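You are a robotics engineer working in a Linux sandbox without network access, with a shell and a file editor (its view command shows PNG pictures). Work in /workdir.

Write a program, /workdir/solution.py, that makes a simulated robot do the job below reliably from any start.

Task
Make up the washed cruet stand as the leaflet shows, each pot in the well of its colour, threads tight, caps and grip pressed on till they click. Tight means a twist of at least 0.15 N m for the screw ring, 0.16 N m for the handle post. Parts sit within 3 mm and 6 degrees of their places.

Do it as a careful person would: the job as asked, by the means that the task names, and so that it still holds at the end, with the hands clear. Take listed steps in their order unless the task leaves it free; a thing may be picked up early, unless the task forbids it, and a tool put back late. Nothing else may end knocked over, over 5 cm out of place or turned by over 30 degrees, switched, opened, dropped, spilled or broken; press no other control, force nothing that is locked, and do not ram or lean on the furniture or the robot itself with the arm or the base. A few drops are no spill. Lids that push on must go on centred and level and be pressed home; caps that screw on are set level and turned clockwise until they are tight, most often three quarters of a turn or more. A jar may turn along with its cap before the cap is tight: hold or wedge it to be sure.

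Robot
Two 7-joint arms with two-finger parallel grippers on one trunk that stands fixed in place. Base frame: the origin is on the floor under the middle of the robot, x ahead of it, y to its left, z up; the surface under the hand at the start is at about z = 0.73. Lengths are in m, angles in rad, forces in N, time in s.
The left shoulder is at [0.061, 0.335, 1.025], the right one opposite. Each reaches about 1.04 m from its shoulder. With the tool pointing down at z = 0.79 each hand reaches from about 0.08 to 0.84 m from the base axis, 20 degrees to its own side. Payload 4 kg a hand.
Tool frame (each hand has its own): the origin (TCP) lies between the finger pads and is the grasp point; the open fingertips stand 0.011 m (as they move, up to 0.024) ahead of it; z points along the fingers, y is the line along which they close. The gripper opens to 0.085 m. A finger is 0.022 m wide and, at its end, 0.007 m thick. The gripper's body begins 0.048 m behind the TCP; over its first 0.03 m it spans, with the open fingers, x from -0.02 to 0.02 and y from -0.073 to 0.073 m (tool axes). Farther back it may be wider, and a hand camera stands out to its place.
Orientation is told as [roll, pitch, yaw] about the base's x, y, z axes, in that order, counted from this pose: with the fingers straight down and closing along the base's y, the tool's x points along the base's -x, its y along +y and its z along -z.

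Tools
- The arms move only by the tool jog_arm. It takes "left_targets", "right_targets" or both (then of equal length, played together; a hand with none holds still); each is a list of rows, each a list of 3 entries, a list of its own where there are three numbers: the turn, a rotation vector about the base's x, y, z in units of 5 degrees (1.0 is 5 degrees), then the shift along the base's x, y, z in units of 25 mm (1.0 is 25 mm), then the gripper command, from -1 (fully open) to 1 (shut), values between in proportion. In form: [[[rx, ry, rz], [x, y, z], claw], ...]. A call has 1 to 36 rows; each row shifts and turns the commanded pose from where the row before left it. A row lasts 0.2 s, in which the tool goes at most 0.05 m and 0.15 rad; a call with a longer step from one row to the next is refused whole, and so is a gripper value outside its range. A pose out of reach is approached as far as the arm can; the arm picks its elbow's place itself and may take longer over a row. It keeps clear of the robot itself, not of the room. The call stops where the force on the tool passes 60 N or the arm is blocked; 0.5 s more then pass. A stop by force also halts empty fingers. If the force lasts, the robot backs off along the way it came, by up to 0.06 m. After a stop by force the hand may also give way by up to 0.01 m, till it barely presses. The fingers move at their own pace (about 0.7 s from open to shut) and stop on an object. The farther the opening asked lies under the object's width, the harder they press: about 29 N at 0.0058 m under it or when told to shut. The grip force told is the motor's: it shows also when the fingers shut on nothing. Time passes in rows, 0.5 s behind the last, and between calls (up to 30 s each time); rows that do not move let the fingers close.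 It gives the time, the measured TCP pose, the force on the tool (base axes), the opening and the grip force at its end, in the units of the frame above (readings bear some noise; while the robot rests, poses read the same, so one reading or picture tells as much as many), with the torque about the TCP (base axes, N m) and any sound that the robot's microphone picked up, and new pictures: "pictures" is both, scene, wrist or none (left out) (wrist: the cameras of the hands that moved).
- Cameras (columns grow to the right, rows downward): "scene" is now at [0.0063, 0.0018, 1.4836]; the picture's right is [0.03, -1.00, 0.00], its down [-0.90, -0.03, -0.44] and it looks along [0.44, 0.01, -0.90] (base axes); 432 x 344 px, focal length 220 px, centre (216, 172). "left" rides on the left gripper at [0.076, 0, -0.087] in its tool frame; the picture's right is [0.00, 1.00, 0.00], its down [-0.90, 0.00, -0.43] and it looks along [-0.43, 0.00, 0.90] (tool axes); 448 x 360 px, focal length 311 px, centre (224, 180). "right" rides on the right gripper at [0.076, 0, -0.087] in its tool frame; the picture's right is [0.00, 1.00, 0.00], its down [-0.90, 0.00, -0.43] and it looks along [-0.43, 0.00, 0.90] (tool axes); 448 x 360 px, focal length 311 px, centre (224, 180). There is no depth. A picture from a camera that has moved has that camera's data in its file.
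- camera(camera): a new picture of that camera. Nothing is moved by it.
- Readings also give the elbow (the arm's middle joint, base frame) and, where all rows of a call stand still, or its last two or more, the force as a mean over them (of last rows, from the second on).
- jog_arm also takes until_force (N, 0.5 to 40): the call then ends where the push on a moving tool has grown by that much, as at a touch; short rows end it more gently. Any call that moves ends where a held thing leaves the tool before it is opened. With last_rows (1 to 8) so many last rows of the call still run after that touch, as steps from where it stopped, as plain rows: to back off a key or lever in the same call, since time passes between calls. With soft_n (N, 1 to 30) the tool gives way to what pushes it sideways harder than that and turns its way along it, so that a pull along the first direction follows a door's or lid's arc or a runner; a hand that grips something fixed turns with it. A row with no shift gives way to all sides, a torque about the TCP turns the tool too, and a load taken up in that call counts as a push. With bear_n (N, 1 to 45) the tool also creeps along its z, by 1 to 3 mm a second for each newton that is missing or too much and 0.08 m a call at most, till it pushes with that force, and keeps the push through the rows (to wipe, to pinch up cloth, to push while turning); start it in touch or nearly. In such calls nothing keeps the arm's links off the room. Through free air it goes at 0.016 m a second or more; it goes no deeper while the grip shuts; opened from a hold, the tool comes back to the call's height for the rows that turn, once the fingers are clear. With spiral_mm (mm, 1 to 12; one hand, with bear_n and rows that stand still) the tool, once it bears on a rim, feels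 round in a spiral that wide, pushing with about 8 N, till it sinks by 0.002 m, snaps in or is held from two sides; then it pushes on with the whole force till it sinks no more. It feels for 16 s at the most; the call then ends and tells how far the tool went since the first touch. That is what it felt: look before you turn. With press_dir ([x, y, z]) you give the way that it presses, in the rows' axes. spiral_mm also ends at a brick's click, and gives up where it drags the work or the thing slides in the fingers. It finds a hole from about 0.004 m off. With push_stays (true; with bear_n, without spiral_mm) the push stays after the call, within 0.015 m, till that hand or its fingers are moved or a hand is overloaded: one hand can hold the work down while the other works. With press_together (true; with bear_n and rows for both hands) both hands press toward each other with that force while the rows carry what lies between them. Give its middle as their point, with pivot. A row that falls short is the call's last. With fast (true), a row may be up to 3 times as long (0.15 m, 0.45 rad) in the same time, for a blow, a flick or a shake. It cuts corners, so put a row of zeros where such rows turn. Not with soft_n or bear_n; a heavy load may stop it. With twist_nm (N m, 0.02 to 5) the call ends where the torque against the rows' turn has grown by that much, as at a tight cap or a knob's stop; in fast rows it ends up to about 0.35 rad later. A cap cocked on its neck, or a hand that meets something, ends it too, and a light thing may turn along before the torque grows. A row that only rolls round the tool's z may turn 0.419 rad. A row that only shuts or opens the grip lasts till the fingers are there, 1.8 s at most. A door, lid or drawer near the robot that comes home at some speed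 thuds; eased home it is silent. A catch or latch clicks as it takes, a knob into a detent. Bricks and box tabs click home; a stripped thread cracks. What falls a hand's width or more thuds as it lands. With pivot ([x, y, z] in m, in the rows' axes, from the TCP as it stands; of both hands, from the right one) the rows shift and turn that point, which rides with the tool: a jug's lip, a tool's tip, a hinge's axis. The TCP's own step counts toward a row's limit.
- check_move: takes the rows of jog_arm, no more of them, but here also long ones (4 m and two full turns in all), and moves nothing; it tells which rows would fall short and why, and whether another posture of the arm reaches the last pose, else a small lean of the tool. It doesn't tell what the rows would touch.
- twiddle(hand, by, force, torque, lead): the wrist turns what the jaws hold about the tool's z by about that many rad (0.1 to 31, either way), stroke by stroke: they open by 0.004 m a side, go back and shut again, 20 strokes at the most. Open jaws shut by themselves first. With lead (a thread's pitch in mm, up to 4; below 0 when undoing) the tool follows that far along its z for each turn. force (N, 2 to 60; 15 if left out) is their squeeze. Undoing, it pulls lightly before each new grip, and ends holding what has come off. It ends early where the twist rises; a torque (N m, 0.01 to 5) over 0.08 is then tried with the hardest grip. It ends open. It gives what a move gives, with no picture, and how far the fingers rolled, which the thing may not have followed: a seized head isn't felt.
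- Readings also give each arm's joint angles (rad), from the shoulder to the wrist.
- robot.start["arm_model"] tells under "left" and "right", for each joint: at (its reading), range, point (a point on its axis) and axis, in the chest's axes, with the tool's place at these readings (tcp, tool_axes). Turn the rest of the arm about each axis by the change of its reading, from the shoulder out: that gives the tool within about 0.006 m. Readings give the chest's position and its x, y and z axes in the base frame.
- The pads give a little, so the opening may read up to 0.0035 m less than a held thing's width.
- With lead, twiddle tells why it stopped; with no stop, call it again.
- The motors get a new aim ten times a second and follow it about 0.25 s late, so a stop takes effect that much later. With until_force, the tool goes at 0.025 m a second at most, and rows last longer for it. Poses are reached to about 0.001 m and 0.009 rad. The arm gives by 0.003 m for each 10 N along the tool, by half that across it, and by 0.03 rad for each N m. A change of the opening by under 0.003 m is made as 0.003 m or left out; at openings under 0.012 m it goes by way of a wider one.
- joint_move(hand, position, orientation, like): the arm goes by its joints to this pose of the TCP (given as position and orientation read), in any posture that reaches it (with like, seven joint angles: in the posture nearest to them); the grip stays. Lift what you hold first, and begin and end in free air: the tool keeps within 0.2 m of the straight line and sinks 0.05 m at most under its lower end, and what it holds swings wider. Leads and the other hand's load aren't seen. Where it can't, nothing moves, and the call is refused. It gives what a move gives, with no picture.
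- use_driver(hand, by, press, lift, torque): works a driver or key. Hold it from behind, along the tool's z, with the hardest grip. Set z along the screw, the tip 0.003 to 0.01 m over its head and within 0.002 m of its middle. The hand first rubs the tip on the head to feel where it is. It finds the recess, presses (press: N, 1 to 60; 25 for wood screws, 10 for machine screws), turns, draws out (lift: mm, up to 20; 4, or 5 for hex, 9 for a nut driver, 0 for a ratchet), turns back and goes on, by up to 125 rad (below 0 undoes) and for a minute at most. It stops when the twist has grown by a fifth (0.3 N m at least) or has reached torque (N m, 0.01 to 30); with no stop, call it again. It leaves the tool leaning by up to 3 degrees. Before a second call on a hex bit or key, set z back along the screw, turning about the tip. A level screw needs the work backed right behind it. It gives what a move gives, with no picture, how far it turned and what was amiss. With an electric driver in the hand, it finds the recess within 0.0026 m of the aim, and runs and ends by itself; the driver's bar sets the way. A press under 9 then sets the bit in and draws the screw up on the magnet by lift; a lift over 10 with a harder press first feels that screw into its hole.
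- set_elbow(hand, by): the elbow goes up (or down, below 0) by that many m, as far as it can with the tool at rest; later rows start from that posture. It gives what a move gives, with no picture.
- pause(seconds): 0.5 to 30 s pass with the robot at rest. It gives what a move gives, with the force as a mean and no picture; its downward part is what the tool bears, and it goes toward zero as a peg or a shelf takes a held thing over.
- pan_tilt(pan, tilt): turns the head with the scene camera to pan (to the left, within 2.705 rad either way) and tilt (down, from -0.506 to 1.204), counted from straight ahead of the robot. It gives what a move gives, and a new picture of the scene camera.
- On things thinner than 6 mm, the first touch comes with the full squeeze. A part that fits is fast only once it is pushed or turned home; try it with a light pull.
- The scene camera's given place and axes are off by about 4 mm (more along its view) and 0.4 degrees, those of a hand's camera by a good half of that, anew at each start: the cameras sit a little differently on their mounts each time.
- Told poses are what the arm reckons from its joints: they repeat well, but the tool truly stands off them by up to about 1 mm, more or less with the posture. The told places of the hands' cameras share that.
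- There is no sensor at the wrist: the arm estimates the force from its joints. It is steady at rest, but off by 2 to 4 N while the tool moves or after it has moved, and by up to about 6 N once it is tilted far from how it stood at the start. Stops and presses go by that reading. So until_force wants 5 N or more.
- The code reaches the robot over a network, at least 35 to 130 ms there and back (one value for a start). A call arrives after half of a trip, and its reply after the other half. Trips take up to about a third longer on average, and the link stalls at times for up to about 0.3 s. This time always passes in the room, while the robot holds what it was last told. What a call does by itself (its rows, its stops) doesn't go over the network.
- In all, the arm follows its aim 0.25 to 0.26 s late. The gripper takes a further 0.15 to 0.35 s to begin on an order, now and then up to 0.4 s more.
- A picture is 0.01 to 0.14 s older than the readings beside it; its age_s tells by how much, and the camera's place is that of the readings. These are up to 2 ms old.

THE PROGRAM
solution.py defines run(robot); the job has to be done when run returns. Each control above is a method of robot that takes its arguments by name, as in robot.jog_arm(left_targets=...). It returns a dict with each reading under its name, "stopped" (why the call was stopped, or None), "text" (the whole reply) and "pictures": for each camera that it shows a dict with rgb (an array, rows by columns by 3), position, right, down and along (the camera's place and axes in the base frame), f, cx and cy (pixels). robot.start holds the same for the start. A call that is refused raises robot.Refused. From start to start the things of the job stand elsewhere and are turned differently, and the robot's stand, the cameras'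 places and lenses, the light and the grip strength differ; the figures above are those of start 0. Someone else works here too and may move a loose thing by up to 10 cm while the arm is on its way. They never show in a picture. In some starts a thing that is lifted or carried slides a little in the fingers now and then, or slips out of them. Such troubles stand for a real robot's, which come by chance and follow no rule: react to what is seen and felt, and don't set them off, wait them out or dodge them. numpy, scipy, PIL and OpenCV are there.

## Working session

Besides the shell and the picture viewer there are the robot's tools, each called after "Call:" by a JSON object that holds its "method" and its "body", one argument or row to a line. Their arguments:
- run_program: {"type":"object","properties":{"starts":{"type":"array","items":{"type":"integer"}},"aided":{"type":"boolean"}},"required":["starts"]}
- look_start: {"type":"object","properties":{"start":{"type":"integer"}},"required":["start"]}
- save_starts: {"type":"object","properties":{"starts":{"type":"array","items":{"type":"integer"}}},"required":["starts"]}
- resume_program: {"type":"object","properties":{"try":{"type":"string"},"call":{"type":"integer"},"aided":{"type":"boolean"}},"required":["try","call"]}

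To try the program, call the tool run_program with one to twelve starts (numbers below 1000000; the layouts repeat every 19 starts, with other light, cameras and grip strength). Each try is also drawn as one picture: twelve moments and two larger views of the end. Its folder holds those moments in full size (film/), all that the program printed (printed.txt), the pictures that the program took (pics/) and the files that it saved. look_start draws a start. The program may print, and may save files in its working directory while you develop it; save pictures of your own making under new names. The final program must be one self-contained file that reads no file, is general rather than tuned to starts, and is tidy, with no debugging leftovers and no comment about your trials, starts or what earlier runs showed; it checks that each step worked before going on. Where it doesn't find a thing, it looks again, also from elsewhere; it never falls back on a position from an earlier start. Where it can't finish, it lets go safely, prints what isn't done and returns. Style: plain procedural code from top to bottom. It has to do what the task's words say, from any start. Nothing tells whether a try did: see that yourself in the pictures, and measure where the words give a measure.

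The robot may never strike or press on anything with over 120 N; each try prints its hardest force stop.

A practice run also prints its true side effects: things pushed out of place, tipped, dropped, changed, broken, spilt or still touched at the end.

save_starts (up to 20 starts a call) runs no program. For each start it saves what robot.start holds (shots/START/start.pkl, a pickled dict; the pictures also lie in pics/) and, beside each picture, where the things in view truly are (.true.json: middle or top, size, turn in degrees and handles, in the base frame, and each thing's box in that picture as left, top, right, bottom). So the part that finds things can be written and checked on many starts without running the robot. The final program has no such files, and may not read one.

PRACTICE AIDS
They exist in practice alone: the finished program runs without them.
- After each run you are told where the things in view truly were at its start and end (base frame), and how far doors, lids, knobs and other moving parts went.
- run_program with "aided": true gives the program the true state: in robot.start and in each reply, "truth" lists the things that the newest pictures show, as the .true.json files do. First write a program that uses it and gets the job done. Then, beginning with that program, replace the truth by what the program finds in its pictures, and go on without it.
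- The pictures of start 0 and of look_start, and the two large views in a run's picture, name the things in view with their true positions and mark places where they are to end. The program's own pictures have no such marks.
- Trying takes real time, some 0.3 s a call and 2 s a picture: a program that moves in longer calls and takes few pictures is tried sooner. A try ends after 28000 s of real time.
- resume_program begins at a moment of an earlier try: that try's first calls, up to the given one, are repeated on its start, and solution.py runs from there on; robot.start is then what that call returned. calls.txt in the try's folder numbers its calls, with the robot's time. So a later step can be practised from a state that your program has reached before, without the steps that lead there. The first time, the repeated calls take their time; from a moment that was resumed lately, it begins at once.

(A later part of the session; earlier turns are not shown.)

```bash
cd /workdir && wc -l dev/src/*.py && cat dev/src/10_shapes.py dev/src/20_arm.py
```

```text
   87 dev/src/10_shapes.py
  109 dev/src/20_arm.py
   85 dev/src/30_clear.py
  161 dev/src/40_motion.py
  216 dev/src/50_edges.py
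   71 dev/src/55_find.py
  729 total
"""Makes up the cruet stand as its leaflet shows, finding every part with the cameras."""
from functools import lru_cache
from types import SimpleNamespace

import cv2
import numpy as np
from scipy.spatial.transform import Rotation

# ---------------------------------------------------------------------------------------------
# The kit. Every part is round: it is given by its profile, (radius, height) in mm.
# ---------------------------------------------------------------------------------------------

PROFILES = {
    'post': [(0, 0), (14.5, 0), (14.5, 18), (7.5, 18), (7.5, 135), (4, 135), (4, 147), (0, 147)],
    'cruet': [(0, 0), (23.5, 0), (24, 2), (24, 54), (23.3, 59), (21.6, 64), (18.8, 68.5),
              (13, 74), (13, 90), (9, 90), (9, 60), (0, 60)],
    'shaker': [(0, 0), (19.5, 0), (20, 2), (20, 46), (19, 49), (16, 51), (16, 66), (12.5, 66),
               (12.5, 3), (0, 3)],
    'chilli pot': [(0, 0), (26, 0), (26, 44), (23, 44), (23, 3), (0, 3)],
    'toothpick pot': [(0, 0), (17, 0), (17, 48.5), (15, 50), (15, 60), (12.5, 60), (12.5, 3),
                      (0, 3)],
    'liner': [(0, 0), (22, 0), (22, 52), (19, 52), (19, 3), (0, 3)],
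    'pourer': [(0, 0), (8.3, 0), (8.3, 9), (13, 9), (13, 17), (4.5, 17), (3, 32), (0, 32)],
    'sifter': [(0, 0), (12, 0), (12, 7), (15.5, 7), (15.5, 15), (0, 15)],
    'ring': [(11, 17), (17, 17), (17, 0), (20.5, 0), (20.5, 19.5), (11, 19.5), (11, 17)],
    'dust cap': [(0, 35), (14, 35), (14, 0), (17, 0), (17, 38), (0, 38)],
    'grip': [(0, 0), (10.5, 0), (10.5, 12), (17, 18), (17, 31), (11, 37), (0, 37)],
    'lid': [(0, 0), (18, 0), (18, 7), (24, 7), (24, 11), (6, 13), (6, 18), (8, 21), (8, 27),
            (6.5, 28), (0, 28)],
    'cap': [(0, 12), (15.5, 12), (15.5, 0), (18.3, 0), (18.3, 15), (0, 15)],
}
WELLS = {'brown': 24, 'green': 24, 'white': 20, 'blue': 20, 'yellow': 17, 'red': 26}
PROFILES.update({spot: [(r + 4.4, 16), (r + 4.4, 30), (r + 2.6, 30), (r + 0.8, 26.5), (r + 0.8, 18),
                        (0, 18)] for spot, r in WELLS.items()},
                stud=[(3, 16), (3, 34), (0, 34)])
HEIGHT = {shape: max(z for _, z in p) / 1000 for shape, p in PROFILES.items()}
RADIUS = {shape: max(r for r, _ in p) / 1000 for shape, p in PROFILES.items()}

# How a standing part is held: the fingertips' height over its foot, and its width there (m).
GRASP = {
    'post': (0.105, 0.015), 'cruet': (0.044, 0.048), 'shaker': (0.032, 0.040),
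    'chilli pot': (0.026, 0.052), 'toothpick pot': (0.032, 0.034), 'liner': (0.0425, 0.044),
    'pourer': (0.010, 0.026), 'sifter': (0.008, 0.031), 'ring': (0.005, 0.041),
    'dust cap': (0.016, 0.034), 'grip': (0.015, 0.034), 'lid': (0.016, 0.016),
    'cap': (0.004, 0.0365),
}

# The tray in its own frame (m): x along it, y toward the row of the stud, z up from its foot.
TRAY_HALF = np.array([0.145, 0.080])
TRAY_TOP, WELL_RIM, STUD_TOP = 0.016, 0.030, 0.034
SPOTS = {'stud': (0.0, 0.040), 'brown': (-0.085, 0.040), 'green': (0.085, 0.040),
         'white': (-0.108, -0.040), 'blue': (-0.038, -0.040), 'yellow': (0.030, -0.040),
         'red': (0.104, -0.040)}

TABLE_Z, BOARD_Z = 0.730, 0.738
BOARD_HALF = np.array([0.175, 0.460])
# The leaflet's face, from the middle of its lower edge: half its width, how far it leans back.
LEAFLET_HALF, LEAFLET_LEAN, LEAFLET_HEIGHT = 0.210, 0.145, 0.265

# Colours against the board's: mean and spread of log red/green, blue/green and brightness.
COLOURS = {
    'red': ((0.95, 0.13, -0.90), (0.30, 0.15, 0.50)),
    'yellow': ((0.11, -0.72, -0.50), (0.08, 0.22, 0.40)),
    'green': ((-0.40, -0.12, -0.75), (0.09, 0.12, 0.40)),
    'blue': ((-0.35, 0.64, -0.95), (0.10, 0.13, 0.35)),
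    'brown': ((0.22, -0.02, -1.10), (0.09, 0.11, 0.35)),
    'black': ((-0.08, 0.18, -1.20), (0.08, 0.13, 0.35)),
    'white': ((-0.08, 0.16, -0.20), (0.08, 0.12, 0.30)),
    'steel': ((-0.09, 0.17, -0.35), (0.09, 0.15, 0.50)),
}

# The leaflet's steps in their order: shape, colour, spot on the tray, and the height of the
# part's foot over the board once it is home.
STEPS = [
    ('post', 'steel', 'stud', 0.018),
    ('cruet', 'green', 'green', 0.018), ('cruet', 'brown', 'brown', 0.018),
    ('shaker', 'blue', 'blue', 0.018), ('shaker', 'white', 'white', 0.018),
    ('chilli pot', 'red', 'red', 0.018), ('toothpick pot', 'yellow', 'yellow', 0.018),
    ('liner', 'steel', 'red', 0.023),
    ('pourer', 'steel', 'green', 0.098), ('pourer', 'steel', 'brown', 0.098),
    ('sifter', 'steel', 'blue', 0.077), ('sifter', 'steel', 'white', 0.077),
    ('ring', 'black', 'blue', 0.075), ('ring', 'black', 'white', 0.075),
    ('dust cap', 'red', 'green', 0.098), ('dust cap', 'red', 'brown', 0.098),
    ('grip', 'brown', 'stud', 0.153), ('lid', 'red', 'red', 0.068),
    ('cap', 'yellow', 'yellow', 0.068),
]


# ---------------------------------------------------------------------------------------------
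# Geometry and the arms' kinematics
# ---------------------------------------------------------------------------------------------

HANDS = ('left', 'right')
UP = np.array([0.0, 0.0, 1.0])
TOOL_DOWN = np.diag([-1.0, 1.0, -1.0])
LENS = np.array([0.076, 0.0, -0.087])
LENS_ALONG = np.array([-0.4308, 0.0, 0.9024])
FULL_OPEN = 0.085


class Trouble(Exception):
    """A step did not go as it should."""


def unit(v):
    return v / (np.linalg.norm(v, axis=-1, keepdims=True) + 1e-12)


def wrap(angle):
    return (angle + np.pi) % (2 * np.pi) - np.pi


def angle_between(a, b):
    return np.arccos(np.clip(a @ b, -1, 1))


def turn_z(angle):
    c, s = np.cos(angle), np.sin(angle)
    return np.array([[c, -s, 0], [s, c, 0], [0, 0, 1]])


def turn_y(angle):
    c, s = np.cos(angle), np.sin(angle)
    return np.array([[c, 0, s], [0, 1, 0], [-s, 0, c]])


def turn(vector):
    return Rotation.from_rotvec(vector).as_matrix()


def turn_vector(R):
    return Rotation.from_matrix(R).as_rotvec()


def turn_onto(a, b):
    """The least turn that takes direction a to direction b."""
    return turn(unit(np.cross(a, b)) * angle_between(a, b))


def tool_axes(yaw, lean=0.0):
    """Axes of a tool that points down; a lean above 0 raises its camera."""
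    return turn_z(yaw) @ turn_y(lean) @ TOOL_DOWN


def read_arm(model, chest):
    """Shoulder, link lengths and joint senses, from the arm's model turned to its zero posture."""
    R, t, points, axes = np.eye(3), np.zeros(3), [], []
    for axis, point, at in zip(model['axis'], model['point'], model['at']):
        axes.append(R @ unit(np.array(axis)))
        points.append(R @ point + t)
        Q = turn(-at * axes[-1])
        R, t = Q @ R, Q @ (t - points[-1]) + points[-1]
    heights = [points[1][2], points[3][2], points[5][2], (R @ model['tcp'] + t)[2]]
    return SimpleNamespace(shoulder=points[1] + chest, links=np.diff(heights),
                           senses=np.sign(np.sum(axes, axis=1)),
                           limits=np.array(model['range'])[:, 1])


def posture(arm, p, R, swivel=0.0):
    """Joint angles for a tool pose with the elbow up (or swung aside), or None."""
    upper, fore, hand = arm.links
    wrist = p - hand * R[:, 2] - arm.shoulder
    cos_elbow = (wrist @ wrist - upper ** 2 - fore ** 2) / (2 * upper * fore)
    if abs(cos_elbow) > 0.999:
        return None
    elbow = np.arccos(cos_elbow)
    line = unit(wrist)
    above = unit(UP - line * line[2])
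    rise = np.arctan2(fore * np.sin(elbow), upper + fore * cos_elbow)
    e = line * np.cos(rise) + np.sin(rise) * (above * np.cos(swivel)
                                              + np.cross(line, above) * np.sin(swivel))
    q1, q2 = np.arctan2(e[1], e[0]), np.arccos(np.clip(e[2], -1, 1))
    if e[:2] @ wrist[:2] < 0:
        q1, q2 = wrap(q1 + np.pi), -q2
    A = turn_z(q1) @ turn_y(q2)
    f = A.T @ (wrist - upper * e)
    q3 = np.arctan2(f[1], f[0])
    M = (A @ turn_z(q3) @ turn_y(elbow)).T @ R @ turn_z(np.pi)
    q5, q6 = np.arctan2(M[1, 2], M[0, 2]), np.arccos(np.clip(M[2, 2], -1, 1))
    q7 = np.arctan2(M[2, 1], -M[2, 0])
    if abs(q5) > np.pi / 2:
        q5, q6, q7 = wrap(q5 + np.pi), -q6, wrap(q7 + np.pi)
    return np.array([q1, q2, q3, elbow, q5, q6, q7]) * arm.senses


def strain(arm, p, R):
    """How awkward a pose is for an arm: 0 is at ease, inf is out of its reach."""
    q = posture(arm, p, R)
    if q is None:
        return np.inf
    spare = arm.limits - np.abs(q)
    if spare[3] < 0.03 or q[3] < 0.3 or min(spare[1], spare[5]) < 0.1 or spare[6] < 0.3:
        return np.inf
    near_limit = np.maximum(0, 1 - np.array([spare[3] / 0.2, q[3] / 0.7, spare[5] / 0.3, spare[6]]))
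    return near_limit.sum() + 0.5 * abs(q[4]) + 2 * max(0.0, 1 - abs(q[5]) / 0.3)
```

```bash
cd /workdir && cat dev/src/30_clear.py dev/src/40_motion.py
```

```text
# ---------------------------------------------------------------------------------------------
# Room for the hand
# ---------------------------------------------------------------------------------------------

def tip_reach(opening):
    """How far the fingertips stand ahead of the TCP."""
    return np.sqrt(0.0572 ** 2 - (opening / 2 - 0.0062) ** 2) - 0.0334


@lru_cache(maxsize=None)
def hand_points(opening_mm):
    """Points on the skin of the fingers, the gripper, the camera and the wrist (tool frame)."""
    half, tip = opening_mm / 2, 1000 * tip_reach(opening_mm / 1000)
    edge = np.array([(half, tip, 11), (half + 7, tip, 11), (half + 14, tip - 8, 11),
                     (half + 15, tip - 36, 11), (half + 28, tip - 41, 17),
                     (half + 33, tip - 50, 19), (63 + half / 4, -68 - half / 2, 19),
                     (38, -100, 20)])
    points = []
    for a, b in zip(edge, edge[1:]):
        for y, z, x in np.linspace(a, b, int(np.hypot(*(b - a)[:2]) / 8) + 2)[:-1]:
            points += [(sx * x, sy * y, z) for sx in (-1, -0.5, 0, 0.5, 1) for sy in (-1, 1)]
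    points += [(x, y, z) for x in (-20, 20) for y in range(-36, 37, 12) for z in (-50, -70, -90)]
    points += [(r * np.cos(a), r * np.sin(a), z) for a in np.arange(16) * np.pi / 8
               for r, z in ((38, -102), (38, -125), (39, -150), (41, -180), (45, -215),
                            (48, -250), (50, -290), (50, -330))]
    points += [(x, y, z) for y in (-20, -7, 7, 20)
               for x, z in ((65, -95), (77, -89), (88, -85), (93, -96), (98, -107), (76, -116),
                            (52, -110), (-55, -87), (-55, -107), (-55, -127))]
    return np.array(points) / 1000


@lru_cache(maxsize=None)
def drums(shape):
    """A part's bulk as a stack of (radius, bottom, top)."""
    p = np.array(PROFILES[shape]) / 1000
    return [(max(a[0], b[0]), a[1], b[1]) for a, b in zip(p, p[1:]) if b[1] > a[1]]


def gap(outward):
    """Distance to a convex body, from how far a point lies outside each pair of its faces."""
    outward = np.array(outward)
    return np.linalg.norm(np.maximum(outward, 0), axis=0) + np.minimum(outward.max(axis=0), 0)


def part_gap(part, points):
    d = points - part.foot
    along = d @ part.axis
    across = np.linalg.norm(d - along[:, None] * part.axis, axis=1)
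    return np.min([gap([across - r, np.maximum(lo - along, along - hi)])
                   for r, lo, hi in drums(part.shape)], axis=0)


def slab_gap(slab, half, top, points):
    """Distance to a block that stands on the table, given its place and yaw."""
    local = np.abs((points - slab.foot) @ turn_z(slab.yaw))[:, :2] - half
    return gap([local[:, 0], local[:, 1], points[:, 2] - top])


def leaflet_gap(leaflet, points):
    """The leaflet leans back from its lower edge; the space behind it is kept free."""
    local = (points - leaflet.foot) @ turn_z(leaflet.yaw)
    before = local @ unit(np.array([-LEAFLET_HEIGHT, 0, LEAFLET_LEAN]))
    return gap([before, np.abs(local[:, 1]) - LEAFLET_HALF, local[:, 2] - LEAFLET_HEIGHT])


def ground_gap(job, points):
    return np.minimum(points[:, 2] - TABLE_Z, slab_gap(job.board, BOARD_HALF, BOARD_Z, points))


def room(job, points, ignore=()):
    """The least distance from the points to the tray, the leaflet and the parts on the table."""
    least = min(slab_gap(job.tray, TRAY_HALF, BOARD_Z + WELL_RIM, points).min(),
                leaflet_gap(job.leaflet, points).min() - 0.012)
    for part in job.parts:
        if part.foot is not None and not any(part is other for other in ignore):
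            near = points[((points - part.foot) ** 2).sum(axis=1) < (HEIGHT[part.shape] + 0.06) ** 2]
            if len(near):
                least = min(least, part_gap(part, near).min())
    return least


def hand_at(p, R, opening):
    return p + hand_points(int(round(opening * 1000))) @ R.T


# ---------------------------------------------------------------------------------------------
# Moving
# ---------------------------------------------------------------------------------------------

def ask(job, tool, **arguments):
    reply = getattr(job.robot, tool)(**arguments)
    if 'left_position' in reply:
        job.now = reply
    return reply


def pose(job, hand):
    """The measured pose of a tool."""
    R = Rotation.from_euler('xyz', job.now[hand + '_orientation']).as_matrix() @ TOOL_DOWN
    return np.array(job.now[hand + '_position']), R


def opening_of(job, hand):
    return job.now[hand + '_gripper_width']


def straight(start, p, R, step=0.048, swing=0.14):
    """Poses, a row apart, on the straight way from one pose to another."""
    shift, spin = p - start[0], turn_vector(R @ start[1].T)
    n = int(max(1, np.ceil(np.linalg.norm(shift) / step), np.ceil(np.linalg.norm(spin) / swing)))
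    return [(start[0] + shift * k / n, turn(spin * k / n) @ start[1]) for k in range(1, n + 1)]


def rows_for(job, hand, poses):
    claw = float(np.clip(1 - 2 * job.claw[hand] / FULL_OPEN, -1, 1))
    return [[(turn_vector(R @ R0.T) / np.radians(5)).tolist(), ((p - p0) / 0.025).tolist(), claw]
            for (p0, R0), (p, R) in zip([job.aim[hand]] + poses, poses)]


def follow_aim(job, hand, goal, reply, pressing):
    """Keeps the program's idea of the commanded pose in step with the robot's."""
    start, (p, R) = job.aim[hand], pose(job, hand)
    if hand + ' hand out of reach' in reply['text']:
        job.aim[hand] = (p, R)
    elif reply['stopped'] or pressing:
        way = unit(goal[0] - start[0])
        spin = turn_vector(R @ goal[1].T)
        job.aim[hand] = (p if pressing else start[0] + way * (way @ (p - start[0])),
                         R if np.linalg.norm(spin) > 0.02 else goal[1])
    else:
        job.aim[hand] = (goal[0] + 0.2 * (p - goal[0]),
                         turn(0.2 * turn_vector(R @ goal[1].T)) @ goal[1])


def jog(job, hand, poses, **options):
    """Takes a tool through the poses; ends at the first stop."""
    while True:
        batch, poses = poses[:36], poses[36:]
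        wanted = {k: v for k, v in options.items() if k != 'pictures' or not poses}
        reply = ask(job, 'jog_arm', **{hand + '_targets': rows_for(job, hand, batch)}, **wanted)
        follow_aim(job, hand, batch[-1], reply, 'bear_n' in options)
        if reply['stopped'] or not poses:
            return reply


def go(job, hand, p, R=None, step=0.048, **options):
    R = job.aim[hand][1] if R is None else R
    return jog(job, hand, straight(job.aim[hand], p, R, step), **options)


def shift(job, hand, by, **options):
    return go(job, hand, job.aim[hand][0] + by, **options)


def set_fingers(job, hand, opening, **options):
    job.claw[hand] = min(opening, FULL_OPEN)
    return jog(job, hand, [job.aim[hand]], **options)


def joint_go(job, hand, p, R):
    """Goes by the joints to a pose, into the posture with the elbow up."""
    like = posture(job.arms[hand], p, R)
    if like is None:
        return False
    try:
        reply = ask(job, 'joint_move', hand=hand, position=p.tolist(), like=like.tolist(),
                    orientation=Rotation.from_matrix(R @ TOOL_DOWN).as_euler('xyz').tolist())
    except job.robot.Refused:
        return False
    job.aim[hand] = pose(job, hand) if reply['stopped'] else (p, R)
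    return not reply['stopped']


def cruise_height(job, hand, R):
    """A height of the TCP at which the hand and its load pass over everything on the board."""
    tops = [part.foot[2] + HEIGHT[part.shape] for part in job.parts if part.foot is not None]
    points = hand_points(85)
    load = job.held[hand]
    if load is not None:
        points = np.vstack([points, part_points(load.shape, load.grip_foot, load.grip_axis)])
    return max(tops + [BOARD_Z + 0.1]) + 0.03 - (points @ R[2]).min()


def part_points(shape, foot, axis):
    """Points on a part's skin."""
    ring = np.array([(np.cos(a), np.sin(a), 0) for a in np.arange(12) * np.pi / 6])
    local = [r * ring + z * UP for r, lo, hi in drums(shape)
             for z in np.linspace(lo, hi, int((hi - lo) / 0.015) + 2)]
    return foot + np.vstack(local) @ turn_onto(UP, unit(axis + [1e-6, 0, 0])).T


def sweep(job, hand, start, goal):
    """Poses from start to goal that turn the way round which the wrist's last joint allows."""
    arm = job.arms[hand]
    total = goal[1] @ start[1].T
    yaw = np.arctan2(total[1, 0] - total[0, 1], total[0, 0] + total[1, 1])
    last = job.now[hand + '_joint angles'][6]
    bearings = [np.arctan2(*(p - arm.links[2] * R[:, 2] - arm.shoulder)[1::-1])
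                for p, R in (start, goal)]
    ends_at = last * arm.senses[6] - yaw + wrap(bearings[1] - bearings[0])
    yaw += 2 * np.pi * np.round(ends_at / (2 * np.pi))
    rest = turn_vector(turn_z(-yaw) @ total)
    way = goal[0] - start[0]
    n = int(max(1, np.ceil(np.linalg.norm(way) / 0.047),
                np.ceil((abs(yaw) + np.linalg.norm(rest)) / 0.145)))
    return [(start[0] + way * t, turn_z(yaw * t) @ turn(rest * t) @ start[1])
            for t in np.arange(1, n + 1) / n]


def is_upright(R):
    return R[2, 2] < -0.85


def travel(job, hand, p, R, **options):
    """Up, over everything, and down to a pose."""
    p0, R0 = job.aim[hand]
    height = max(cruise_height(job, hand, R0), cruise_height(job, hand, R))
    if np.linalg.norm((p - p0)[:2]) < 0.03 and np.linalg.norm(turn_vector(R @ R0.T)) < 0.2:
        height = 0.0
    high0, high1 = [np.array([q[0], q[1], max(q[2], height)]) for q in (p0, p)]
    poses = straight((p0, R0), high0, R0) if high0[2] > p0[2] else []
    if is_upright(R0) and is_upright(R):
        jog(job, hand, poses + sweep(job, hand, (high0, R0), (high1, R)))
        wanted = posture(job.arms[hand], high1, R)
        astray = wanted is not None and np.abs(wanted - job.now[hand + '_joint angles']).max() > 0.7
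        if astray or np.linalg.norm(pose(job, hand)[0] - high1) > 0.005:
            joint_go(job, hand, high1, R)
    else:
        go(job, hand, high0 + 0.04 * UP)
        joint_go(job, hand, high1 + 0.04 * UP, R)
    reply = go(job, hand, p, R, **options)
    here, axes = pose(job, hand)
    if np.linalg.norm(here - p) > 0.005 or np.linalg.norm(turn_vector(axes @ R.T)) > 0.04:
        raise Trouble('the %s hand did not get where it was sent' % hand)
    return reply


def park(job, hand):
    """Takes a hand out to its own side, clear of the other hand and of the head's view."""
    side = np.sign(job.arms[hand].shoulder[1])
    p = np.array([0.33, side * 0.60, 1.03])
    if np.linalg.norm(job.aim[hand][0] - p) > 0.02:
        last = job.now[hand + '_joint angles'][6] * job.arms[hand].senses[6]
        travel(job, hand, p, tool_axes(side * 0.78 + np.pi - np.clip(last, -1.8, 1.8)))
```

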